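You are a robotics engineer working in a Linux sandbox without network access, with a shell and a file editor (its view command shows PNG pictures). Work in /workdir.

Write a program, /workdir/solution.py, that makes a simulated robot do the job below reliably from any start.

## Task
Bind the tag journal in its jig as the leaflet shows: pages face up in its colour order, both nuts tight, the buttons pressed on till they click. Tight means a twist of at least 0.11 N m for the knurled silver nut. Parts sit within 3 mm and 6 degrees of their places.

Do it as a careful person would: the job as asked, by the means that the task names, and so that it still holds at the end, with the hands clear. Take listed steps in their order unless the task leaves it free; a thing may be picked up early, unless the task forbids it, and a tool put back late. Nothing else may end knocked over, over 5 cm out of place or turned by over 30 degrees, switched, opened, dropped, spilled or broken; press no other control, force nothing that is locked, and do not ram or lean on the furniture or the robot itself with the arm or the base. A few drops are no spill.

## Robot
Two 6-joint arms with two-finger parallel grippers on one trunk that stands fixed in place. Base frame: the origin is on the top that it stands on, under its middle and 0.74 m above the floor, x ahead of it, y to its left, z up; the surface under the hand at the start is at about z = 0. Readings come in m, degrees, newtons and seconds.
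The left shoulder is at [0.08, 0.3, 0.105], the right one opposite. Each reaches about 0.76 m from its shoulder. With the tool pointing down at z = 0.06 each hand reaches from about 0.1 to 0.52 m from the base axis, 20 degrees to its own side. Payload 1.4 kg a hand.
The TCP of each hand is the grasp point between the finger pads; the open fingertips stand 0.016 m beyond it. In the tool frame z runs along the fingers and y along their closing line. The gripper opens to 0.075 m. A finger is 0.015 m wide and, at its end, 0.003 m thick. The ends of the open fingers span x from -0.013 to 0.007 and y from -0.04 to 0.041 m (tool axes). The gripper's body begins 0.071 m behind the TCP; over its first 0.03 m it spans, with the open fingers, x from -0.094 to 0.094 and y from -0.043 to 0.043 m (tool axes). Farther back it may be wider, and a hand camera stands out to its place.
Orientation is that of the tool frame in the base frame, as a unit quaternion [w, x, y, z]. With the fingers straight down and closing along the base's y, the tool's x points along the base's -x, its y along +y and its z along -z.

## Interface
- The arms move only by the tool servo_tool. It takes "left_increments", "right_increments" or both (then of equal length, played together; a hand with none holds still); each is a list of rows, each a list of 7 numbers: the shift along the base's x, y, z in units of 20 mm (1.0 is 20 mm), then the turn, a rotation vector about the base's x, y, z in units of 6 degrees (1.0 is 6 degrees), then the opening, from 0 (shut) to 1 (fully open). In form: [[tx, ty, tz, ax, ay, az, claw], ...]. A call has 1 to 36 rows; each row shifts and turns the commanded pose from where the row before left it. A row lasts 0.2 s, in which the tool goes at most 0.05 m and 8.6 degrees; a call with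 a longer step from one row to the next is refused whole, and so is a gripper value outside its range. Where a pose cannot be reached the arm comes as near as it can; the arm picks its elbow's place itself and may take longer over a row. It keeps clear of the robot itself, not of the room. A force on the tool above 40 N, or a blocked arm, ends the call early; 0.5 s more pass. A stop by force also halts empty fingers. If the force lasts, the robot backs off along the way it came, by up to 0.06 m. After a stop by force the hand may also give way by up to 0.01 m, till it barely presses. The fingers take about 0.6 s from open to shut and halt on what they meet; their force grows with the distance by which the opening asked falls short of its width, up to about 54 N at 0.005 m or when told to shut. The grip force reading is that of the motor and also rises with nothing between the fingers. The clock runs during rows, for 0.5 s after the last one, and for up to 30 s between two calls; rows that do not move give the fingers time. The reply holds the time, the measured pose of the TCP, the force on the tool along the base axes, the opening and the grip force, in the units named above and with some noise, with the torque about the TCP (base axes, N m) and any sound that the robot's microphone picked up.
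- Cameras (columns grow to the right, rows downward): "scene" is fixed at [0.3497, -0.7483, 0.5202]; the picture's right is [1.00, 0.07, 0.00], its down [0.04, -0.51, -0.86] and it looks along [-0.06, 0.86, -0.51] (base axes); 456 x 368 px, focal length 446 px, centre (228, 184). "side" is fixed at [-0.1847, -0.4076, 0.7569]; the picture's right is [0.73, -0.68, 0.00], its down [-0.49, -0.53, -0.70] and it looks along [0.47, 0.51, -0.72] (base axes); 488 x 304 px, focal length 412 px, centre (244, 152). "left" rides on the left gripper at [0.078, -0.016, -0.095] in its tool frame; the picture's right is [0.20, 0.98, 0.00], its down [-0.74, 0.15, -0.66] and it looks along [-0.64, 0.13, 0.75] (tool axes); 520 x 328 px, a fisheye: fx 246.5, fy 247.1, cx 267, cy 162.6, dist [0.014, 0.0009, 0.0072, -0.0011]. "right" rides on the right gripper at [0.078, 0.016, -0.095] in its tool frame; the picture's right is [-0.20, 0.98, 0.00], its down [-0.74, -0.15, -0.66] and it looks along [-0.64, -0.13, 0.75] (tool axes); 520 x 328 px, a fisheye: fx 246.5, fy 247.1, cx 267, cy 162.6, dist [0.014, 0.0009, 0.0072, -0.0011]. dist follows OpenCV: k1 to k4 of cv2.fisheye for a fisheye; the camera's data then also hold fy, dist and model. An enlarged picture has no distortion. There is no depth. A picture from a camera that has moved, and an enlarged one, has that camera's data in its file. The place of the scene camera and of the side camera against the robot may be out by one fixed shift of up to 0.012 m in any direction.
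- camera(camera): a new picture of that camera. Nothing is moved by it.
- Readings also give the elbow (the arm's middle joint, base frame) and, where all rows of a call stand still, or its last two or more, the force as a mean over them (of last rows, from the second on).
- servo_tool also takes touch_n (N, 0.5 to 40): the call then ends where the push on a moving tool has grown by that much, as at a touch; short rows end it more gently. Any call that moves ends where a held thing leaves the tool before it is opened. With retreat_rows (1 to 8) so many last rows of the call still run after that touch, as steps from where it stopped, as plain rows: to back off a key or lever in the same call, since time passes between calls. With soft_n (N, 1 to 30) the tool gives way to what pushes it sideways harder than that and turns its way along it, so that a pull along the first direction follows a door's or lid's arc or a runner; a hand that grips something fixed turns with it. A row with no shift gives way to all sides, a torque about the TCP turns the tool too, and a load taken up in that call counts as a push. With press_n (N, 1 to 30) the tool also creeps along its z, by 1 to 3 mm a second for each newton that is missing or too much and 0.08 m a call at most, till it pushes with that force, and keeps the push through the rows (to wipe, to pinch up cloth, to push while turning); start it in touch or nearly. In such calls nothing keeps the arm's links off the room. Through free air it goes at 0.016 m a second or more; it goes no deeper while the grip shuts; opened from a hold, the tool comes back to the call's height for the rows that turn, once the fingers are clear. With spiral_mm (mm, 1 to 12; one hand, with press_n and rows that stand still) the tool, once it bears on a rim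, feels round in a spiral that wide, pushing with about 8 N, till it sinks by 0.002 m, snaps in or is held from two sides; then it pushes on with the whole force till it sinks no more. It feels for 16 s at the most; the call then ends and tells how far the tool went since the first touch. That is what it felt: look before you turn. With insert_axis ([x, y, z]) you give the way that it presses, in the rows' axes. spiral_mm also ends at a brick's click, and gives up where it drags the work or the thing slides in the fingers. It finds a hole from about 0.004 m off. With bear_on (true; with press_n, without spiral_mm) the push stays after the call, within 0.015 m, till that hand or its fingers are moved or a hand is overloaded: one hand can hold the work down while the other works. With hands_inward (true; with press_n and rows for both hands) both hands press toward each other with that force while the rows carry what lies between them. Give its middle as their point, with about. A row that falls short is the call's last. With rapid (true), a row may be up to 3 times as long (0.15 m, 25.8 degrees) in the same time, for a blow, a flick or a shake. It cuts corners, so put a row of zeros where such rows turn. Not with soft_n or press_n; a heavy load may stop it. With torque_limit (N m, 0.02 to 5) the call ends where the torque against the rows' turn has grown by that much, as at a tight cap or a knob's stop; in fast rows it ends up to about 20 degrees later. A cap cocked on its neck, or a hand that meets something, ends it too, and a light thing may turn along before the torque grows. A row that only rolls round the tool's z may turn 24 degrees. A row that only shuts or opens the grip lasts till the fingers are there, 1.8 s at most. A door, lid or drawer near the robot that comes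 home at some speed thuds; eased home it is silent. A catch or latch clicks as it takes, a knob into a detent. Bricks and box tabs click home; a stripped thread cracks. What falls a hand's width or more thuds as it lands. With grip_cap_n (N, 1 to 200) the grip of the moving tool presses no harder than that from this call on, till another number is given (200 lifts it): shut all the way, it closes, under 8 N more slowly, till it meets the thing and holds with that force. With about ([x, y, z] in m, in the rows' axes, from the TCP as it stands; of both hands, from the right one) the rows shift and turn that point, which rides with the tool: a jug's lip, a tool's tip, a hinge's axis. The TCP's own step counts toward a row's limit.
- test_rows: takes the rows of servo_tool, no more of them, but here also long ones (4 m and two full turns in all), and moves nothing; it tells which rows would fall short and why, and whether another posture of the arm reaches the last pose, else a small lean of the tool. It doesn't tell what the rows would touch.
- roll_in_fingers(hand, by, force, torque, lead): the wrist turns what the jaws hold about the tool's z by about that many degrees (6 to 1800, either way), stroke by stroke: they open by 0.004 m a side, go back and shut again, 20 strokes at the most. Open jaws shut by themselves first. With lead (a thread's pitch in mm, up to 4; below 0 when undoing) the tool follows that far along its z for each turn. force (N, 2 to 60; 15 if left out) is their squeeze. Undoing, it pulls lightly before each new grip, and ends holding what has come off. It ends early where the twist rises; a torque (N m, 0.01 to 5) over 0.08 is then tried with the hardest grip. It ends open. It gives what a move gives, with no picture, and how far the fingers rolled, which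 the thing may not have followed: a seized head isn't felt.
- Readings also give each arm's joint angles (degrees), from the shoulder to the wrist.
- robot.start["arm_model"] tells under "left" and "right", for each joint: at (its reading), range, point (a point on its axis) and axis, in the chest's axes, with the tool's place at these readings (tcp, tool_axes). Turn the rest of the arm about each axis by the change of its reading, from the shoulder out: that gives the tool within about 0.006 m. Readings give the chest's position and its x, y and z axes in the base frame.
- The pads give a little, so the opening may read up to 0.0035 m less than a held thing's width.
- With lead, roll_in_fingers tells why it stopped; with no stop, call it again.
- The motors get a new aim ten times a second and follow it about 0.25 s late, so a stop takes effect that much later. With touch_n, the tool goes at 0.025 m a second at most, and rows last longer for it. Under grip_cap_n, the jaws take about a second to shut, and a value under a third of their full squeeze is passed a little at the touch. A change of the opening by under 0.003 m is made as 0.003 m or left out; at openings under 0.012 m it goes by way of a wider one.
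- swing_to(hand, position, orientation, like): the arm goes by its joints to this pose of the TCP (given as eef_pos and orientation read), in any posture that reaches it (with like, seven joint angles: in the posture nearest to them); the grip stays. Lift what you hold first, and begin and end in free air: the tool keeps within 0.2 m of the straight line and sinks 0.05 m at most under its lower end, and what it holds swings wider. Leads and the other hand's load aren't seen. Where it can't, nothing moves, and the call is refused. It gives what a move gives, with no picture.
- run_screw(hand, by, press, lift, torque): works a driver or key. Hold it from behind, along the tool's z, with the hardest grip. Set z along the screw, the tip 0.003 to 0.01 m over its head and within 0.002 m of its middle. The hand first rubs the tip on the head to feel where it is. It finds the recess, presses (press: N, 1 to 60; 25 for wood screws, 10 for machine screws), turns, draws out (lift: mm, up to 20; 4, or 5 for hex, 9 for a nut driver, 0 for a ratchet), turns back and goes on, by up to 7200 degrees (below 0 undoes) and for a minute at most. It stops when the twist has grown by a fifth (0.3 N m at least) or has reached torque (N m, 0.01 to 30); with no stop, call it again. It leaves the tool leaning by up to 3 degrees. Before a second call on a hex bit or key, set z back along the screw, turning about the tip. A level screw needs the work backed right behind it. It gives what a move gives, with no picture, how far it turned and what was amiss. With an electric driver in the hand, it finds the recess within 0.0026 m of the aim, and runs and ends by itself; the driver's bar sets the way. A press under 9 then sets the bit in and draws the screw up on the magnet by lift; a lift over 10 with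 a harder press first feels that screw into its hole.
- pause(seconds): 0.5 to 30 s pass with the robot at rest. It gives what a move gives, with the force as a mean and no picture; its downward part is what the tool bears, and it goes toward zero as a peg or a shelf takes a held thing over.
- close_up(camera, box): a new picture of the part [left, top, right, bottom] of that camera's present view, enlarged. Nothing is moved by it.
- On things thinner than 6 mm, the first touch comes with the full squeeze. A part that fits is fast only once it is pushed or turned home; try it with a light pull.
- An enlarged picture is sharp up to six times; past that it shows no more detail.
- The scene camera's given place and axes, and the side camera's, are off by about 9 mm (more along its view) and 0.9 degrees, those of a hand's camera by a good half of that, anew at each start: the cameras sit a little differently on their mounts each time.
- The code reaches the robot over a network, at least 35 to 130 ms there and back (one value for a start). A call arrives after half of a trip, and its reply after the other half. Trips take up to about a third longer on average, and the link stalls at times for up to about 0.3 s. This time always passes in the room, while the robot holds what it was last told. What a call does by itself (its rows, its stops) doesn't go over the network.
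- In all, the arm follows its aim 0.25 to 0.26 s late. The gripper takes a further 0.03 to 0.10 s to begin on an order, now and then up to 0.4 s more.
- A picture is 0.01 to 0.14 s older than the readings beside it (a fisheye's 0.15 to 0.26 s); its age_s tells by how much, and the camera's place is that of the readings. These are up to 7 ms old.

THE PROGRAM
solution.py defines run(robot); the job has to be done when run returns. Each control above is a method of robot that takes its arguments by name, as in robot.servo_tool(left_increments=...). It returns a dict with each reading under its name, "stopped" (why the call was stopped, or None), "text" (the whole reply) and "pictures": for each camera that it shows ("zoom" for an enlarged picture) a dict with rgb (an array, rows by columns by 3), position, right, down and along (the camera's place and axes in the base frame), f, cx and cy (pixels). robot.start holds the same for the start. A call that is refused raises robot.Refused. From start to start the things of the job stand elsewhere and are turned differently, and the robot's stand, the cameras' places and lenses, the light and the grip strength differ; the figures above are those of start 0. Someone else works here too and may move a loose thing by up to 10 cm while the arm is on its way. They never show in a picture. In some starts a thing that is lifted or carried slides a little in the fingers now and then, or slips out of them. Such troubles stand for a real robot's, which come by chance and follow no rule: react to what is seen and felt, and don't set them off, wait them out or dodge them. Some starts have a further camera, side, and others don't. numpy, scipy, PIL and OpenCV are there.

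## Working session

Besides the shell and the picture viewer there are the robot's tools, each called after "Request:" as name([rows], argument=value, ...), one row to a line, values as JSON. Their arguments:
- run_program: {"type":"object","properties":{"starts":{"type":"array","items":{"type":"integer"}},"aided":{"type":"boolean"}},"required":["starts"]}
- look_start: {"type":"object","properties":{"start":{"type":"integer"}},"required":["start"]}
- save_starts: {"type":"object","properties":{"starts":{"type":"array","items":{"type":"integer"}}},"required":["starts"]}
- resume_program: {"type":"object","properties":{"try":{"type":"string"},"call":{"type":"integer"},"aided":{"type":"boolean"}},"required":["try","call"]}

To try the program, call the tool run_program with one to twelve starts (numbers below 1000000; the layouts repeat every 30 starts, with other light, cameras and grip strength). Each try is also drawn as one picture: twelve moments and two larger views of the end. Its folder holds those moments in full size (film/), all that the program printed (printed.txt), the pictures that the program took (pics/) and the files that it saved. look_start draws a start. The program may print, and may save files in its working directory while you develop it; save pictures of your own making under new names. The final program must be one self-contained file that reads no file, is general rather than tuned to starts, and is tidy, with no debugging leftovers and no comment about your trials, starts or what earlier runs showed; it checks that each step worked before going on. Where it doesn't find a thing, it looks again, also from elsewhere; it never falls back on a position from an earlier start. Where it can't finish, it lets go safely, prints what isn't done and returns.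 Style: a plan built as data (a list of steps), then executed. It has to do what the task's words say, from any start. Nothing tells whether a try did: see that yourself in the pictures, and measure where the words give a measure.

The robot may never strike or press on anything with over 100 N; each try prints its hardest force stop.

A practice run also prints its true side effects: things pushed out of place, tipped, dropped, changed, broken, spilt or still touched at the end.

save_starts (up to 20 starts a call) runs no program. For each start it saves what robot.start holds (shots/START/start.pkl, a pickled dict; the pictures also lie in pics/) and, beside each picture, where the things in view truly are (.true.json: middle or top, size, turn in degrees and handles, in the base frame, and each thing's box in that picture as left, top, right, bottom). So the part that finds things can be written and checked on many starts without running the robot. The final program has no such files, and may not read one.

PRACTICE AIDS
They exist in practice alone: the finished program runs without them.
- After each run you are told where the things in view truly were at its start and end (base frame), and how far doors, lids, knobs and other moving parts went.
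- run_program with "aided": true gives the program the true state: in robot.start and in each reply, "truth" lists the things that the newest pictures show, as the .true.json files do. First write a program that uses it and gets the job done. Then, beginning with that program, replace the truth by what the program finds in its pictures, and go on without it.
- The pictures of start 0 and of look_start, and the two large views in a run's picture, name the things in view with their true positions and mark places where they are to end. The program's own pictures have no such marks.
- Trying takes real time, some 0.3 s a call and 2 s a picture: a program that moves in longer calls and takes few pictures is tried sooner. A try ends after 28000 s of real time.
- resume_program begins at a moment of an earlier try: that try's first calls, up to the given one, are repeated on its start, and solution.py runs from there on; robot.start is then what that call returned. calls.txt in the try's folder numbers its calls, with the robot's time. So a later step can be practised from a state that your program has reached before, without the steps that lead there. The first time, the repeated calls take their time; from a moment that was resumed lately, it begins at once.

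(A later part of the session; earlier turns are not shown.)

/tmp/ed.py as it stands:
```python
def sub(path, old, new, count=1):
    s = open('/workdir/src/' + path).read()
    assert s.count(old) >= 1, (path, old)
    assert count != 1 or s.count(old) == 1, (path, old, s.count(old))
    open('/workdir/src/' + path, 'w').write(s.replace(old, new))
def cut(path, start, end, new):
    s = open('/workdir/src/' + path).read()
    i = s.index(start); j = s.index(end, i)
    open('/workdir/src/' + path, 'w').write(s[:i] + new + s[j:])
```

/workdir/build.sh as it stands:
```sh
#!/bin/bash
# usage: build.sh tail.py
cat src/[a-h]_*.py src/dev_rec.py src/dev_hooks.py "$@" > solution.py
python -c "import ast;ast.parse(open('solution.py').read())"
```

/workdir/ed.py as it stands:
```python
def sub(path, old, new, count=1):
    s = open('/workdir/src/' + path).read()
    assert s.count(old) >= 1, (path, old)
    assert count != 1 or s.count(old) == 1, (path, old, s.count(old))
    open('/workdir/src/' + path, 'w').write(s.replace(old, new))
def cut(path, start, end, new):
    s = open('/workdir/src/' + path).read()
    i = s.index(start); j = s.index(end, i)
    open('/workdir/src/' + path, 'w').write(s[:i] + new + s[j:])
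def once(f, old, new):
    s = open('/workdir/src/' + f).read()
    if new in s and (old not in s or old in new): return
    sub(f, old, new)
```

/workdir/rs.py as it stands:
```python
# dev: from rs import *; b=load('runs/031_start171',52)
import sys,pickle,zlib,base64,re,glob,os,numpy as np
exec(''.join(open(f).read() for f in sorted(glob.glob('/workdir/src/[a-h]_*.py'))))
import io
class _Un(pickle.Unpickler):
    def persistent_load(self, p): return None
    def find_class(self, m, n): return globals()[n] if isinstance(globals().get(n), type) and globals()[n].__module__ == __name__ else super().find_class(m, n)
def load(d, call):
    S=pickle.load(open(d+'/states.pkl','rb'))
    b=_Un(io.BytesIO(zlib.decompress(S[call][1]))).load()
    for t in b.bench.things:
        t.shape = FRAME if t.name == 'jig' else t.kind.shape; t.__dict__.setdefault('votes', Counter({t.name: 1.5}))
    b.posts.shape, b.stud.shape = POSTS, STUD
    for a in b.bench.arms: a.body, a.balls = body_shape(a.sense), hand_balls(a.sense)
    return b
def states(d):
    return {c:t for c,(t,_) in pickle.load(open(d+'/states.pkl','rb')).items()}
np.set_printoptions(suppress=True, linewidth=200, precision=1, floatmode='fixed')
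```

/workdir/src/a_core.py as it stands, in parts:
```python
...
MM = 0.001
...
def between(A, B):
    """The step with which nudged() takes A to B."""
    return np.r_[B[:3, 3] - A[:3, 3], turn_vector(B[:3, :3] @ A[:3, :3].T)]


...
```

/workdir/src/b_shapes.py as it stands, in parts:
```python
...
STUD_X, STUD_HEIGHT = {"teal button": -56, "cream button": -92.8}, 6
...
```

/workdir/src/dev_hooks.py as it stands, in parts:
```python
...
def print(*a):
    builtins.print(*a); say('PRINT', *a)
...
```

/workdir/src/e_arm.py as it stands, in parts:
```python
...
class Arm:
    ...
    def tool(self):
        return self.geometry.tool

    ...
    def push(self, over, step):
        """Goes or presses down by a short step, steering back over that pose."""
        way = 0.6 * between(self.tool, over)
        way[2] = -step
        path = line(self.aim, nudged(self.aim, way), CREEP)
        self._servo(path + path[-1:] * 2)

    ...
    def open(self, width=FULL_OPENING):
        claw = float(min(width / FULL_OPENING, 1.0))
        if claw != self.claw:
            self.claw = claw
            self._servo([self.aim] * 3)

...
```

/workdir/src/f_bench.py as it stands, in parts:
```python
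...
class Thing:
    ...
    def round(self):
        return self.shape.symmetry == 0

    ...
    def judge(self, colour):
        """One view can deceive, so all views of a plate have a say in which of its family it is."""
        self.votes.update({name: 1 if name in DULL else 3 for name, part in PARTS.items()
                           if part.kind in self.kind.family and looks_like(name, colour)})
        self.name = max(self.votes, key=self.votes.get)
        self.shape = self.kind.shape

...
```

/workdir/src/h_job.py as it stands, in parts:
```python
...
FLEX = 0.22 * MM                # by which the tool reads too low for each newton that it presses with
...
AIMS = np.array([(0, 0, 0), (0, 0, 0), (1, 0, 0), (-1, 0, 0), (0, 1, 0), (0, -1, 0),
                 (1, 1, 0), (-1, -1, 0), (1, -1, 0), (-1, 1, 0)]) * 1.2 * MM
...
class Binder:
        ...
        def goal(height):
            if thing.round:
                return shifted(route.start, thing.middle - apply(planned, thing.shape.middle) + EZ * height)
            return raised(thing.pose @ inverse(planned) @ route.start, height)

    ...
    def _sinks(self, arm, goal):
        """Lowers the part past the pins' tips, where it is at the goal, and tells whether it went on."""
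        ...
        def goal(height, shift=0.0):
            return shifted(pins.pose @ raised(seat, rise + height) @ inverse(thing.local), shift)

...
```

```bash
cd /workdir && ./tr.py 034:199 497..545 -w 170; ./tr.py 034:199 596..612 -w 170
```

```text
[497] servo r 5 25 tool [227.6 -183.5 32.2] lag [-0.6 0.3 -0.8] F [1 1 0] Mz 0.02 op 55.5 20.3
[498] servo r 7 tool [227.4 -182.3 58.9] lag [-0.3 1.1 -1.3] F [1 0 -2] Mz 0.04 op 55.5 20.0
[499] obs r brass bar True q99 sh0.92 chi2 [-2.5 0.1 0.2 0.3 0.1 0.1] at [1.1 1.5 15.2] T[5,3,1] y-90 t0
[500] servo r 17 tool [346.8 -21.3 90.7] lag [-0.9 0.3 -1.2] F [3 3 1] Mz 0.03 op 55.5 20.4
[501] obs r brass bar True q98 sh0.92 chi0 [-0.0 0.0 0.0 0.0 0.0 0.0] at [1.1 1.5 15.2] T[3,4,0] y-90 t0
[501] obs r jig True q94 sh0.19 chi0 [-0.3 -0.1 0.1 -0.0 0.0 0.0] at [346.7 28.7 12.8] L 
[501] obs r posts True q84 sh0.36 chi4 [-0.7 0.8 0.1 0.1 -0.1 0.5] at [346.1 29.0 12.8] 
[502] servo r 11 tool [347.5 28.6 88.0] lag [0.1 -0.2 1.0] F [-4 -5 -2] Mz 0.05 op 55.5 20.4
[503] obs r brass bar True q100 sh0.92 chi0 [-0.0 -0.0 0.1 0.0 0.1 0.1] at [1.1 1.6 15.2] T[2,4,0] y-90 t1
[503] obs r jig True q97 sh0.21 chi0 [-0.2 0.1 -0.2 0.0 0.0 0.1] at [346.7 28.7 12.8] L 
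[503] obs r posts True q85 sh0.17 chi2 [-0.1 0.6 -0.5 -0.0 -0.0 0.1] at [346.0 29.1 12.8] 
[504] servo r 7 tool [347.2 27.7 81.3] lag [-0.4 -1.1 -1.7] F [-2 -3 -2] Mz -0.02 op 55.5 19.7
[505] obs r brass bar True q100 sh0.92 chi0 [-0.0 -0.0 0.1 -0.0 0.1 0.1] at [1.1 1.6 15.2] T[1,4,0] y-90 t0
[505] obs r jig True q93 sh0.15 chi1 [0.2 0.4 0.2 0.1 -0.0 -0.0] at [346.7 28.8 12.8] L 
[505] obs r posts None
[506] servo r 4 tool [348.2 29.6 81.9] lag [0.6 0.8 0.9] F [-5 -6 -2] Mz 0.02 op 55.5 20.3
[507] obs r brass bar True q99 sh0.92 chi0 [-0.0 -0.0 0.0 -0.0 0.0 0.0] at [1.1 1.6 15.3] T[1,5,0] y-90 t0
[507] obs r jig True q93 sh0.15 chi0 [-0.2 -0.1 0.1 -0.0 0.0 0.0] at [346.7 28.8 12.8] L 
[507] obs r posts None q66 sh0.08 chi [-0.1 0.2 -0.2 -0.0 -0.0 0.0] at [346.0 29.1 12.8] 
[508] servo r 5 tool [348.3 30.3 80.1] lag [0.5 1.3 1.0] F [-5 -7 -2] Mz 0.04 op 55.5 20.5
[509] servo r 5 tool [347.0 28.3 76.0] lag [-0.4 0.2 -0.6] F [5 6 2] Mz 0.0 op 55.5 20.6
[510] servo r 5 tool [347.5 28.3 74.3] lag [-0.3 -0.1 0.2] F [-1 -2 -2] Mz 0.0 op 55.5 20.6
[510] SINKS brass bar True from [0.6 0.3 4.1] to [-0.2 -0.5 -3.8]
[511] servo r 3 tool [348.3 27.7 67.5] lag [0.7 -1.2 4.8] F [3 5 10] Mz 0.02 op 55.5 19.9
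[512] servo r 4 tool [347.9 28.9 73.5] lag [0.2 0.1 0.4] F [-5 -6 -2] Mz 0.05 op 55.5 20.6
[513] servo r 3 tool [348.0 27.9 67.4] lag [0.5 -1.0 4.7] F [0 1 8] Mz 0.02 op 55.5 19.9
[514] servo r 4 tool [347.8 28.9 73.8] lag [0.2 0.0 0.7] F [-1 -2 -1] Mz 0.01 op 55.5 20.1
[515] servo r 3 tool [347.7 28.4 68.5] lag [-0.6 -0.4 5.9] F [3 5 11] Mz 0.0 op 55.6 20.6
[516] servo r 4 tool [348.3 28.9 73.9] lag [0.7 0.1 0.8] F [-5 -6 -2] Mz 0.02 op 55.6 20.8
[517] servo r 3 tool [347.5 27.9 68.7] lag [0.7 -1.0 6.1] F [3 5 11] Mz 0.04 op 55.6 21.2
[518] servo r 4 tool [348.5 28.9 73.2] lag [0.8 0.0 0.1] F [-3 -4 -1] Mz -0.02 op 55.6 21.2
[519] servo r 3 tool [348.3 28.2 67.2] lag [0.7 -1.4 4.6] F [2 5 11] Mz -0.03 op 55.6 20.8
[520] servo r 4 tool [348.1 28.6 70.1] lag [0.4 -0.1 -3.0] F [3 4 0] Mz 0.03 op 55.6 20.8
[521] servo r 3 tool [347.9 28.3 68.0] lag [0.3 0.2 5.4] F [3 5 9] Mz 0.07 op 55.6 21.1
[522] servo r 4 tool [347.7 28.6 73.8] lag [0.1 -0.1 0.7] F [-3 -3 -2] Mz 0.0 op 55.6 21.4
[523] servo r 3 tool [347.9 28.6 67.8] lag [-0.5 -1.1 5.2] F [-1 0 7] Mz -0.02 op 55.6 21.0
[524] servo r 4 tool [347.4 29.1 74.0] lag [-0.2 0.3 0.9] F [-4 -5 -2] Mz 0.02 op 55.6 20.5
[525] servo r 3 tool [347.4 28.3 68.0] lag [0.5 0.2 5.5] F [4 5 11] Mz 0.02 op 55.6 20.9
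[526] servo r 4 tool [346.8 29.4 74.2] lag [-0.8 0.5 1.1] F [-5 -7 -2] Mz -0.04 op 55.6 21.1
[527] servo r 3 tool [348.1 28.3 67.8] lag [-0.2 0.1 5.2] F [2 5 11] Mz -0.03 op 55.6 20.9
[528] servo r 4 tool [347.7 28.9 73.0] lag [-0.0 0.1 -0.2] F [-6 -7 -3] Mz 0.04 op 55.6 20.7
[529] servo r 3 tool [347.5 28.9 67.8] lag [0.6 -0.7 5.2] F [4 5 12] Mz 0.04 op 55.6 20.8
[530] servo r 4 tool [347.6 28.9 73.0] lag [-0.0 0.1 -0.1] F [-6 -7 -2] Mz -0.05 op 55.6 21.1
[531] servo r 3 tool [347.9 28.0 67.5] lag [0.3 -0.9 4.9] F [2 5 11] Mz -0.03 op 55.5 20.6
[532] servo r 4 tool [348.1 28.8 71.3] lag [0.5 0.0 -1.8] F [-5 -6 -2] Mz -0.02 op 55.6 20.2
[533] servo r 3 tool [347.6 28.4 67.5] lag [0.0 -0.5 4.9] F [-2 -1 8] Mz -0.01 op 55.6 20.7
[534] servo r 4 tool [348.3 29.0 74.7] lag [0.7 0.2 1.6] F [-5 -6 -2] Mz -0.01 op 55.6 20.4
[535] servo r 3 tool [348.2 28.6 67.8] lag [-0.1 -0.3 5.2] F [1 3 10] Mz 0.09 op 55.6 20.9
[536] servo r 4 tool [347.1 29.1 72.2] lag [-0.5 0.3 -0.9] F [-3 -3 -2] Mz -0.04 op 55.6 21.1
[537] servo r 3 tool [347.3 28.6 67.8] lag [0.4 -0.3 5.2] F [4 5 11] Mz 0.01 op 55.5 20.3
[538] servo r 4 tool [348.0 29.0 73.9] lag [0.4 0.1 0.8] F [-6 -6 -2] Mz 0.0 op 55.6 20.8
[539] servo r 3 tool [347.8 28.4 67.7] lag [0.2 -1.2 5.1] F [3 5 11] Mz 0.02 op 55.6 20.7
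[540] servo r 4 tool [349.0 27.9 73.6] lag [1.4 -1.0 0.5] F [-6 -6 -2] Mz -0.04 op 55.6 20.7
[541] servo r 3 tool [347.7 27.8 68.1] lag [0.2 -0.4 5.6] F [3 5 12] Mz -0.05 op 55.6 20.3
[542] servo r 4 tool [347.5 28.9 72.7] lag [-0.1 0.1 -0.4] F [-5 -6 -2] Mz 0.08 op 55.6 20.7
[543] servo r 3 tool [348.1 28.1 67.7] lag [-0.2 -1.5 5.1] F [1 4 10] Mz 0.1 op 55.6 20.5
[544] servo r 4 tool [347.2 28.3 72.9] lag [-0.4 -0.6 -0.3] F [-4 -5 -2] Mz -0.07 op 55.6 21.3
[545] servo r 3 tool [346.3 28.4 67.8] lag [-0.6 0.2 5.2] F [4 5 12] Mz -0.02 op 55.6 20.8
[596] obs r brass bar True q98 sh0.92 chi0 [0.0 0.2 -0.3 -0.0 0.1 0.1] at [0.4 1.6 18.6] T[2,5,0] y-90 t1
[596] obs r jig True q97 sh0.32 chi0 [-0.1 -0.1 -0.1 -0.0 0.0 0.1] at [346.8 28.8 12.8] L 
[596] obs r posts True q73 sh0.16 chi2 [-0.2 0.7 -0.4 -0.0 -0.1 0.1] at [346.1 29.3 12.8] 
[597] servo r 7 tool [346.8 27.4 87.5] lag [-0.8 -0.7 1.2] F [-1 -2 0] Mz -0.03 op 55.4 22.3
[598] obs r brass bar True q96 sh0.92 chi0 [-0.0 0.1 -0.1 -0.0 0.1 0.1] at [0.4 1.7 18.6] T[2,5,-1] y-90 t0
[598] obs r jig True q93 sh0.15 chi0 [0.1 0.0 -0.1 -0.0 -0.0 0.0] at [346.9 28.8 12.8] L 
[598] obs r posts None q60 sh0.08 chi [0.0 0.2 -0.2 -0.0 -0.0 0.0] at [346.1 29.3 12.8] 
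[599] servo r 5 tool [348.2 27.2 85.3] lag [0.6 -0.8 1.0] F [-2 -2 0] Mz 0.04 op 55.4 22.3
[600] obs r brass bar True q99 sh0.92 chi0 [0.0 0.1 -0.1 0.0 -0.0 0.0] at [0.4 1.7 18.6] T[0,5,-1] y-90 t0
[600] obs r jig True q95 sh0.32 chi10 [0.7 -0.3 0.1 -0.0 -0.1 -0.1] at [346.8 28.7 12.8] L 
[600] obs r posts None
[601] servo r 5 tool [347.5 28.7 82.7] lag [0.0 0.7 0.8] F [1 0 1] Mz 0.03 op 55.4 21.6
[602] servo r 5 tool [347.3 27.4 77.1] lag [-0.2 -0.1 -2.4] F [6 7 1] Mz 0.04 op 55.4 22.0
[602] SINKS brass bar True from [0.2 -0.4 3.7] to [-0.3 -0.7 -4.1]
[603] servo r 4 tool [346.4 27.7 71.3] lag [-1.1 -0.5 5.6] F [4 4 12] Mz 0.07 op 55.4 21.8
[604] servo r 4 tool [347.9 29.2 76.4] lag [0.3 1.1 0.3] F [-5 -7 -2] Mz 0.04 op 55.4 21.6
[605] servo r 3 tool [347.8 26.9 66.8] lag [0.3 -1.2 1.0] F [4 5 5] Mz 0.07 op 55.4 21.8
[606] servo r 3 tool [347.9 28.7 68.7] lag [0.3 0.6 -0.9] F [-5 -7 -2] Mz 0.07 op 55.4 22.5
[607] servo r 3 tool [347.3 28.2 67.9] lag [-0.3 0.1 -1.8] F [3 3 1] Mz 0.01 op 66.4 0.1
[608] servo r 6 tool [347.7 29.1 92.4] lag [0.3 1.0 -0.4] F [-4 -5 -2] Mz 0.03 op 66.4 0.1
[609] obs r brass bar True q92 sh0.64 chi2 [0.3 0.9 -1.0 -0.4 0.3 -0.3] at [346.3 29.9 49.3] T[2,5,0] y-90 t1
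[609] SEATED brass bar [0.2 0.4 -0.5 -0.4 0.3 -0.2]
[609] STATE 609 (15, 'thread the brass bar on the posts')
[609] STEP set on the first nut
[610] TEST True 2 every row is in reach
[610] WAY nut [139.1 -225.3 10.2] [-2.6 2.7 56.9] right cost 18 z [2.6 -2.7 -56.9] x [-1.0 -0.2] op 34 
[611] servo r 21 tool [138.1 -225.5 78.8] lag [-1.5 -1.3 0.2] F [2 0 2] Mz 0.02 op 66.4 0.1
[612] servo r 3 tool [138.8 -225.9 78.0] lag [0.1 -1.1 -0.7] F [0 0 0] Mz -0.02 op 33.5 0.0
```

```bash
cd /workdir && cat > off63.py <<'E'
import re,glob,collections
import numpy as np
low=collections.defaultdict(list); btn=[]
for d in sorted(glob.glob('runs/02[79]_*')+glob.glob('runs/03[0-9]_*')):
    try: T=open(d+'/trace.txt').read().split('\n')
    except: continue
    for n,l in enumerate(T):
        m=re.search(r'SINKS (.*) (True|False) from \[(.*)\] to \[(.*)\]',l)
        if not m: continue
        if 'button' in m[1]:
            k=n-1; rows=[]
            while 'servo' in T[k]: rows.append(T[k]); k-=1
            while 'servo' not in T[k]: k-=1
            F=lambda l: float(re.search(r'F \[(.*?)\]',l)[1].split()[2]); Z=lambda l: float(re.search(r'tool \[(.*?)\]',l)[1].split()[2])
            idle=F(T[k]); goal=Z(rows[0])-float(m[4].split()[2]); rows=rows[::-1]; k=n+1
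            while m[2]=='True' and 'servo' in T[k] and 'snap' not in T[k-1]+rows[-1]: rows.append(T[k]); k+=1
            hard=[r for r in rows if F(r)-idle>9 and 'snap' not in r]
            btn.append((d[5:],m[1][:4],m[2],round(goal-Z(hard[0])-.22*(F(hard[0])-idle),1) if hard else None,any('snap' in r for r in rows),max(map(F,rows))))
        elif 'nut' not in m[1] and m[2]=='True':
            k=n+1
            while 'servo' in T[k]: k+=1
            low[m[1].split()[-1]].append((k-n-1-4)//2)
for k,v in low.items(): print(k,len(v),sorted(collections.Counter(v).items()))
for r in ('True','False'):
    print(r,sorted([b[3] for b in btn if b[2]==r and b[3] is not None]),sum(b[3] is None for b in btn if b[2]==r))
print([(b[0],b[1],b[3]) for b in btn if b[2]=='False']); print([b for b in btn if b[2]=='True' and not b[4]]); print(sorted(b[5] for b in btn if b[4])[-12:])
E
python off63.py
```

```text
page 350 [(0, 186), (1, 84), (2, 27), (3, 23), (4, 11), (5, 4), (6, 3), (7, 2), (8, 1), (10, 1), (11, 3), (12, 1), (14, 1), (15, 1), (18, 1), (19, 1)]
spacer 352 [(0, 194), (1, 95), (2, 27), (3, 21), (4, 6), (5, 3), (6, 4), (8, 1), (10, 1)]
cover 58 [(0, 23), (1, 21), (2, 4), (3, 1), (4, 4), (7, 1), (8, 2), (11, 1), (18, 1)]
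bar 56 [(0, 32), (1, 12), (2, 6), (3, 1), (4, 2), (5, 1), (6, 1), (28, 1)]
True [2.5, 2.6, 2.9, 2.9, 3.0, 3.1, 3.1, 3.2, 3.2, 3.2, 3.2, 3.3, 3.3, 3.4, 3.4, 3.4, 3.5, 3.5, 3.5, 3.5, 3.6, 3.6, 3.6, 3.7, 3.7, 3.8, 3.8, 3.8, 3.8, 3.9, 4.0, 4.0, 4.1, 4.1, 4.1, 4.3, 4.3, 4.3, 4.3, 4.5, 4.5, 4.6, 4.8, 4.9, 4.9, 5.2, 5.5, 5.9] 51
False [-3.1, -2.3, -2.2, -1.8, -0.5, -0.4, -0.3, 0.1, 0.5, 0.5, 1.9, 2.0, 2.1, 2.2, 2.3, 2.6, 2.6, 2.7, 2.8, 2.9] 6
[('027_start34', 'teal', None), ('029_start102', 'teal', -0.5), ('029_start107', 'crea', None), ('030_start134', 'crea', -0.4), ('030_start134', 'crea', 0.5), ('030_start138', 'teal', -0.3), ('030_start142', 'crea', None), ('031_start159', 'teal', 0.1), ('034_start151', 'crea', 1.9), ('034_start151', 'crea', 2.0), ('034_start151', 'crea', 2.1), ('034_start151', 'crea', 2.7), ('034_start151', 'crea', None), ('034_start151', 'crea', 2.2), ('034_start151', 'crea', -3.1), ('034_start151', 'crea', 2.9), ('034_start151', 'crea', None), ('034_start151', 'crea', -2.3), ('034_start151', 'crea', 2.6), ('034_start184', 'crea', 2.6), ('034_start184', 'crea', None), ('034_start184', 'crea', -1.8), ('034_start184', 'crea', -2.2), ('034_start195', 'teal', 0.5), ('034_start195', 'crea', 2.8), ('034_start200', 'crea', 2.3)]
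[]
[18.0, 19.0, 20.0, 20.0, 20.0, 20.0, 20.0, 21.0, 21.0, 22.0, 22.0, 23.0]
```

```bash
cd /workdir && cat > e6.py <<'E'
from ed import *
once('h_job.py','''    def _sinks(self, arm, goal):
        """Lowers the part past the pins' tips, where it is at the goal, and tells whether it went on."""
        idle = arm.thrust
        for _ in range(7):
            arm.push(goal, 2.5 * MM)
            force = arm.thrust - idle
            if goal[2, 3] - arm.tool[2, 3] - FLEX * max(force, 0) > 3.5 * MM:
                return np.linalg.norm(between(goal, arm.tool)[:2]) < 4 * MM
            if force > 9:
                break
        return False
''','''    def _sinks(self, arm, goal):
        """Lowers the part past the pins' tips, where it is at the goal, and tells whether it went on.

        A button goes on only by a short way before its catch holds it up.
        """
        idle, least = arm.thrust, (1.3 if arm.held.name in STUD_X else 3.5) * MM
        for _ in range(7):
            arm.push(goal, 2.5 * MM)
            force = arm.thrust - idle
            depth = goal[2, 3] - arm.tool[2, 3] - FLEX * max(force, 0)
            if depth > 3.5 * MM or force > 9:
                break
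        return depth > least and np.linalg.norm(between(goal, arm.tool)[:2]) < 4 * MM
''')
once('h_job.py','itertools.cycle(0.6 * AIMS)','np.vstack([0.6 * AIMS, 1.1 * AIMS, 0.8 * AIMS])')
E
python e6.py; ./tr.py 034:192 -g 'PRINT|WAY teal p|identify .*page|TEST' -w 200
```

```text
[4] identify teal page [329.4 298.6 13.2] [0.92, 0.92] T[8,-1,2] y-90 t0
[5] identify purple page [424.2 299.5 10.5] [0.92, 0.92] T[8,-1,5] y-90 t0
[6] identify black page [234.6 298.1 15.5] [0.89, 0.89] T[8,0,-2] y-90 t0
[20] identify yellow page [339.3 159.4 17.4] [0.93, 0.93] T[-2,-10,1] y-90 t0
[21] identify cream page [437.1 159.7 12.3] [0.91, 0.91] T[-4,-11,4] y-90 t0
[45] identify pink page [344.5 -182.5 16.6] [0.94, 0.94] T[-7,-9,0] y-90 t0
[145] PRINT thread the pink page on the posts: the pink page slipped out of the fingers
[156] identify pink page [344.3 -179.6 17.0] [0.93, 0.93] T[-6,-5,0] y-90 t0
[274] WAY teal page [337.0 248.6 19.3] [-0.0 -0.1 57.0] left cost 28 z [0.1 -4.9 -56.8] x [-0.0 1.0] op 74 
[287] PRINT thread the teal page on the posts: the teal page slipped out of the fingers
[294] identify teal page [376.2 243.2 15.8] [0.91, 0.91] T[0,-5,0] y-90 t15
[294] WAY teal page [377.8 190.0 18.8] [14.9 -0.2 55.0] left cost 124 z [-14.9 0.2 -55.0] x [-0.0 1.0] op 64 ('REST', array([242.8, 301.0, 17.0]))
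[303] PRINT thread the teal page on the posts: the hand did not get to the teal page
[307] PRINT thread the teal page on the posts: no arm can bring the teal page from where it lies
[313] identify purple page [428.9 303.4 17.2] [0.96, 0.96] T[1,-4,0] y-89 t0
[314] identify teal page [374.9 242.5 16.0] [0.92, 0.91] T[0,-4,-1] y-90 t15
[315] identify yellow page [336.1 151.0 16.2] [0.77, 0.77] T[0,-4,0] y-89 t0
[315] WAY teal page [377.0 189.7 19.6] [14.6 -0.2 55.1] left cost 160 z [-14.3 -9.7 -54.3] x [-0.1 1.0] op 64 ('REST', array([242.8, 301.0, 17.0]))
[334] WAY teal page [242.7 248.4 19.6] [0.0 0.0 57.0] left cost 30 z [0.1 -5.0 -56.8] x [-0.0 1.0] op 74 
[473] identify purple page [414.5 304.9 15.6] [0.92, 0.92] T[1,-4,1] y-78 t0
[593] TEST True 33 every row is in reach
[925] PRINT The journal is bound.
```

```bash
cd /workdir && ./tr.py 034:192 294..334 -w 200 | grep -v 'wide\|identify None'; ./show.py 034:192 294 300 302 322 324
```

```text
[294] obs l teal page True q91 sh0.88 chi0 [-0.0 -0.0 0.0 0.0 -0.0 0.0] at [376.0 243.5 16.8] T[0,-5,0] y-90 t15
[294] identify teal page [376.2 243.2 15.8] [0.91, 0.91] T[0,-5,0] y-90 t15
[294] WAY teal page [377.8 190.0 18.8] [14.9 -0.2 55.0] left cost 124 z [-14.9 0.2 -55.0] x [-0.0 1.0] op 64 ('REST', array([242.8, 301.0, 17.0]))
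[295] servo l 8 tool [380.0 242.9 84.7] lag [0.6 0.5 0.4] F [-6 1 -2] Mz -0.02 op 74.9 0.0
[296] servo l 3 tool [379.5 242.5 83.7] lag [-0.2 -0.2 -0.9] F [0 0 0] Mz 0.01 op 64.0 0.1
[298] obs l teal page True q92 sh1.00 chi2 [0.2 0.2 0.6 -0.4 0.1 -0.1] at [376.8 242.9 17.0] T[0,-4,0] y-90 t15
[299] servo l 7 tool [380.3 242.3 57.5] lag [0.2 0.3 2.2] F [-1 0 2] Mz 0.03 op 64.0 0.1
[300] obs l teal page True q92 sh1.00 chi0 [-0.1 -0.1 -0.4 -0.0 0.1 0.0] at [376.7 242.8 16.9] T[0,-4,0] y-90 t15
[301] servo l 15 tool [376.7 242.9 37.1] lag [-3.5 1.0 5.7] F [4 -2 11] Mz -0.06 op 63.7 0.1
[302] obs l teal page True q91/91/63 sh0.97 chi22/1/1 [0.5 0.8 -1.5 -0.0 -0.2 0.1] at [377.2 243.6 15.4] T[-1,-5,1] y-90 t15
[303] servo l 9 tool [377.4 243.5 35.0] lag [-3.2 0.8 7.1] F [-2 -4 20] Mz -0.11 op 63.4 0.1
[303] PRINT thread the teal page on the posts: the hand did not get to the teal page
[304] servo l 11 tool [380.8 241.9 89.1] lag [4.0 -1.8 -8.5] F [0 0 -2] Mz -0.01 op 64.0 0.0
[305] servo l 3 tool [380.8 241.9 89.2] lag [4.0 -1.8 -8.4] F [0 0 -2] Mz 0.0 op 64.0 0.1
[306] servo l 7 tool [378.1 243.6 98.7] lag [1.2 -0.0 1.1] F [-3 1 -2] Mz -0.05 op 64.0 0.0
[307] servo r 7 tool [270.7 -458.2 124.6] lag [-0.0 0.1 -0.1] F [0 0 0] Mz 0.01 op 66.6 0.0
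[307] TROUBLE in way no arm can bring the teal page from where it lies
[307] PRINT thread the teal page on the posts: no arm can bring the teal page from where it lies
[308] servo l 7 tool [378.7 243.2 99.9] lag [0.6 -0.4 1.2] F [-5 1 -2] Mz -0.04 op 64.0 0.1
[309] servo r 7 tool [270.7 -458.2 124.6] lag [-0.0 0.0 0.0] F [0 0 0] Mz 0.0 op 66.6 0.1
[310] servo l 7 tool [378.8 243.2 99.9] lag [0.1 0.0 0.0] F [-4 1 -1] Mz -0.04 op 64.0 0.0
[311] servo l 3 tool [377.9 242.8 99.6] lag [-0.9 -0.4 -0.3] F [2 0 1] Mz -0.04 op 74.9 0.0
[313] obs l purple page True q96 sh0.90 chi0 [0.0 -0.0 0.0 -0.0 0.0 -0.0] at [429.0 303.4 17.0] L T[1,-4,0] y-89 t0
[313] identify purple page [428.9 303.4 17.2] [0.96, 0.96] T[1,-4,0] y-89 t0
[314] obs l teal page True q91 sh1.00 chi0 [0.0 0.0 -0.0 -0.0 0.0 -0.0] at [375.2 243.4 17.9] T[0,-4,-1] y-90 t15
[314] identify teal page [374.9 242.5 16.0] [0.92, 0.91] T[0,-4,-1] y-90 t15
[315] obs l yellow page True q77 sh1.00 chi0 [0.0 0.1 0.1 0.0 -0.0 -0.0] at [337.3 152.0 17.3] L T[0,-4,0] y-89 t0
[315] identify yellow page [336.1 151.0 16.2] [0.77, 0.77] T[0,-4,0] y-89 t0
[315] WAY teal page [377.0 189.7 19.6] [14.6 -0.2 55.1] left cost 160 z [-14.3 -9.7 -54.3] x [-0.1 1.0] op 64 ('REST', array([242.8, 301.0, 17.0]))
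[316] servo l 8 tool [376.7 197.4 86.6] lag [-2.9 2.8 1.3] F [-1 0 2] Mz 0.01 op 74.9 0.1
[317] servo l 3 tool [376.2 196.9 85.7] lag [-2.0 0.9 -0.2] F [2 0 1] Mz 0.04 op 64.0 0.2
[319] obs l teal page True q87/86/87 sh1.00 chi1/0/0 [0.1 -0.2 0.3 0.1 -0.1 0.0] at [375.6 242.9 17.2] T[0,-3,0] y-90 t15
[320] servo l 8 tool [379.4 195.6 55.1] lag [-0.3 1.4 -0.4] F [1 0 2] Mz -0.03 op 64.0 0.1
[321] obs l teal page True q83/84/84 sh1.00 chi0/0/0 [-0.1 -0.0 0.0 -0.0 0.1 0.0] at [375.6 242.9 17.2] T[0,-3,0] y-90 t15
[322] servo l 14 tool [377.7 193.0 34.8] lag [-2.1 -1.1 3.1] F [0 0 6] Mz -0.07 op 63.7 0.1
[323] obs l teal page True q76/83/62 sh0.98 chi9/2/0 [-1.1 0.1 -1.6 -0.4 0.3 1.0] at [374.5 242.9 15.7] T[0,-4,1] y-89 t15
[324] servo l 7 tool [379.0 194.1 33.9] lag [-0.5 -0.3 5.3] F [3 -3 14] Mz -0.11 op 63.7 0.0
[325] servo l 5 25 tool [380.3 194.0 32.9] lag [1.1 -0.2 1.7] F [2 -2 13] Mz -0.09 op 55.0 22.3
[326] servo l 7 tool [382.5 193.2 53.3] lag [2.3 -0.9 -7.7] F [0 0 -3] Mz 0.0 op 55.0 22.5
[327] obs l teal page True q83/82/82 sh0.93 chi6/1/0 [-0.9 1.1 -0.7 -0.2 -0.8 0.2] at [52.6 -0.4 9.6] T[0,-5,0] y-89 t14
[328] servo l 20 tool [242.6 250.8 55.5] lag [-0.9 -0.1 0.1] F [0 0 1] Mz 0.04 op 55.0 21.9
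[329] obs l teal page True q90 sh0.93 chi1 [-0.0 0.0 -0.1 -0.2 -0.1 -0.0] at [52.7 -0.4 9.7] T[1,-2,0] y-90 t0
[330] servo l 5 tool [243.4 251.0 41.0] lag [-0.3 0.1 -0.0] F [0 0 2] Mz 0.04 op 55.0 21.9
[331] servo l 8 tool [243.3 251.2 35.7] lag [-0.4 0.3 -0.3] F [2 -1 2] Mz 0.03 op 55.0 22.6
[332] servo l 3 tool [243.6 251.3 35.6] lag [0.1 0.3 -0.3] F [-2 0 0] Mz 0.0 op 65.9 0.0
[333] servo l 7 tool [244.5 252.3 59.5] lag [1.0 1.0 -1.1] F [0 -1 -2] Mz 0.02 op 65.9 0.0
[334] obs l teal page True q92 sh0.97 chi0 [-0.2 0.4 -0.1 -0.1 0.1 0.1] at [241.9 301.9 17.0] L T[0,-3,0] y-90 t0
[334] WAY teal page [242.7 248.4 19.6] [0.0 0.0 57.0] left cost 30 z [0.1 -5.0 -56.8] x [-0.0 1.0] op 74 
```

View /workdir/pics/m.png

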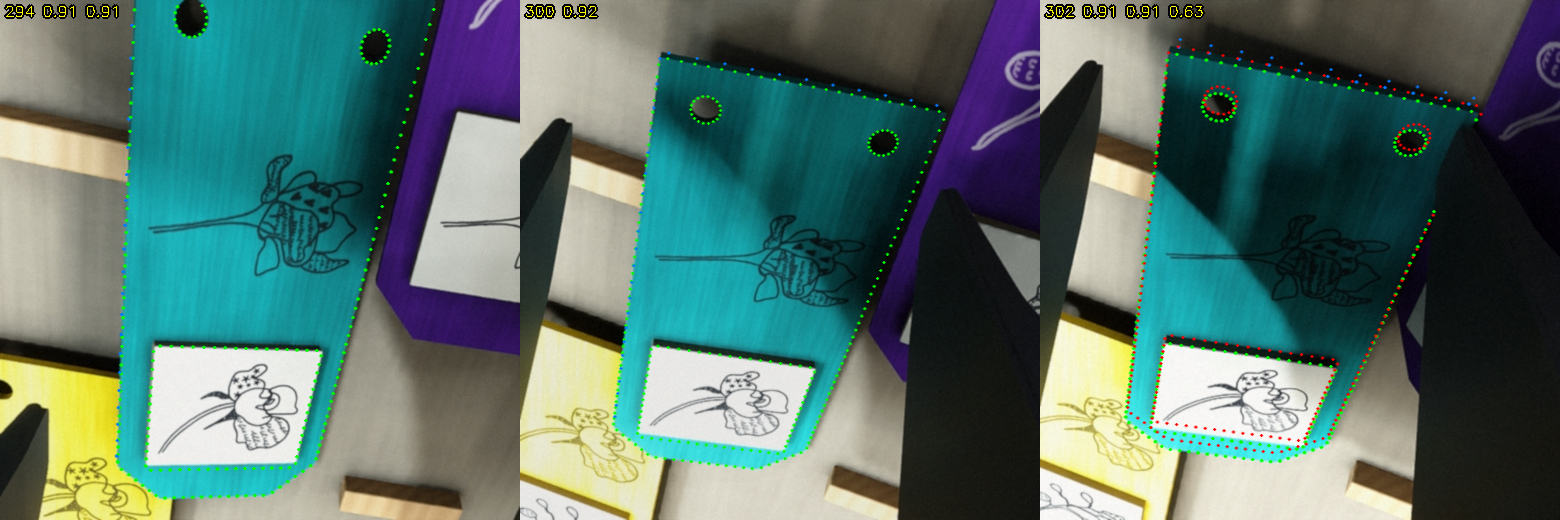

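```bash
cd /workdir && cat replay.py | head -40; ./build.sh && python -c "import solution" && rm -rf old/src_035a old/src_035 && cp -r src old/src_035; python off59.py | tail -n 1
```

```text
# replay.py RUNDIR: replays a run's own solution.py offline and records every accepted fit's quality / weakest direction
import sys,pickle,glob,cv2,os,numpy as np
LIM=int(sys.argv[2]) if len(sys.argv)>2 else 1e9
d=os.path.abspath(sys.argv[1]); L=pickle.load(open(d+'/log.pkl','rb')); src=open(d+'/solution.py').read()
src=src[:src.index('import pickle, time\nclass Recorder')]
src=src.replace("        return Sighting(T, information,","""        seen, due = ((normals * w[:, None]).T @ normals + 2 * np.eye(2) for w in (matched * samples[:, 7], samples[:, 7]))
        FITS.append((np.average(matched, weights=samples[:, 7]), np.linalg.eigvals(np.linalg.solve(due, seen)).real.min(), share))
        return Sighting(T, information,""")
files=sorted([f for f in glob.glob(d+'/pics/*.png') if not os.path.basename(f).startswith('000')],key=lambda f:int(os.path.basename(f).split('_')[0]))
class R:
    class Refused(Exception): pass
    i=0; k=0
    start=L[0][2]
    def __getattr__(s,name):
        def call(**kw):
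            R.i+=1; n,k,r=L[R.i]; assert n==name and R.i<=LIM,(R.i,n,name)
            r=dict(r); r['pictures']={a:dict(p) for a,p in r['pictures'].items()}
            for p in r['pictures'].values(): p['rgb']=cv2.imread(files[R.k])[...,::-1].copy(); R.k+=1
            return r
        return call
for k,p in R.start['pictures'].items(): p['rgb']=cv2.imread(f'{d}/pics/000_{k}.png')[...,::-1].copy()
G={'FITS':[],'__name__':'sol'}; exec(src,G); OUT=[]; obs=G['Bench'].observe
def observe(b,arm,picture,thing,*a,**k):
    G['FITS'].clear(); f=sys._getframe(1); who=f.f_code.co_name
    if who=='check': who=f.f_back.f_code.co_name
    r=obs(b,arm,picture,thing,*a,**k)
    if G['FITS']: OUT.append((R.i,who,thing.name,r,*max(G['FITS']))); who=='_confirm' and print(d[-12:],R.i,thing.name,np.round(G['FITS'],2).tolist())
    return r
G['Bench'].observe=observe
try: G['run'](R())
except Exception as e: print('diverged',repr(e))
pickle.dump(OUT,open(d+'/fits.pkl','wb')); print(d,R.i,len(L))
[(('black', ()), 1), (('black', ('black',)), 477), (('cream', ()), 18), (('cream', ('black',)), 4), (('cream', ('cream',)), 490), (('pink', ()), 1), (('pink', ('pink',)), 584), (('purple', ('purple',)), 498), (('teal', ('teal',)), 494), (('yellow', ('yellow',)), 789)]
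```

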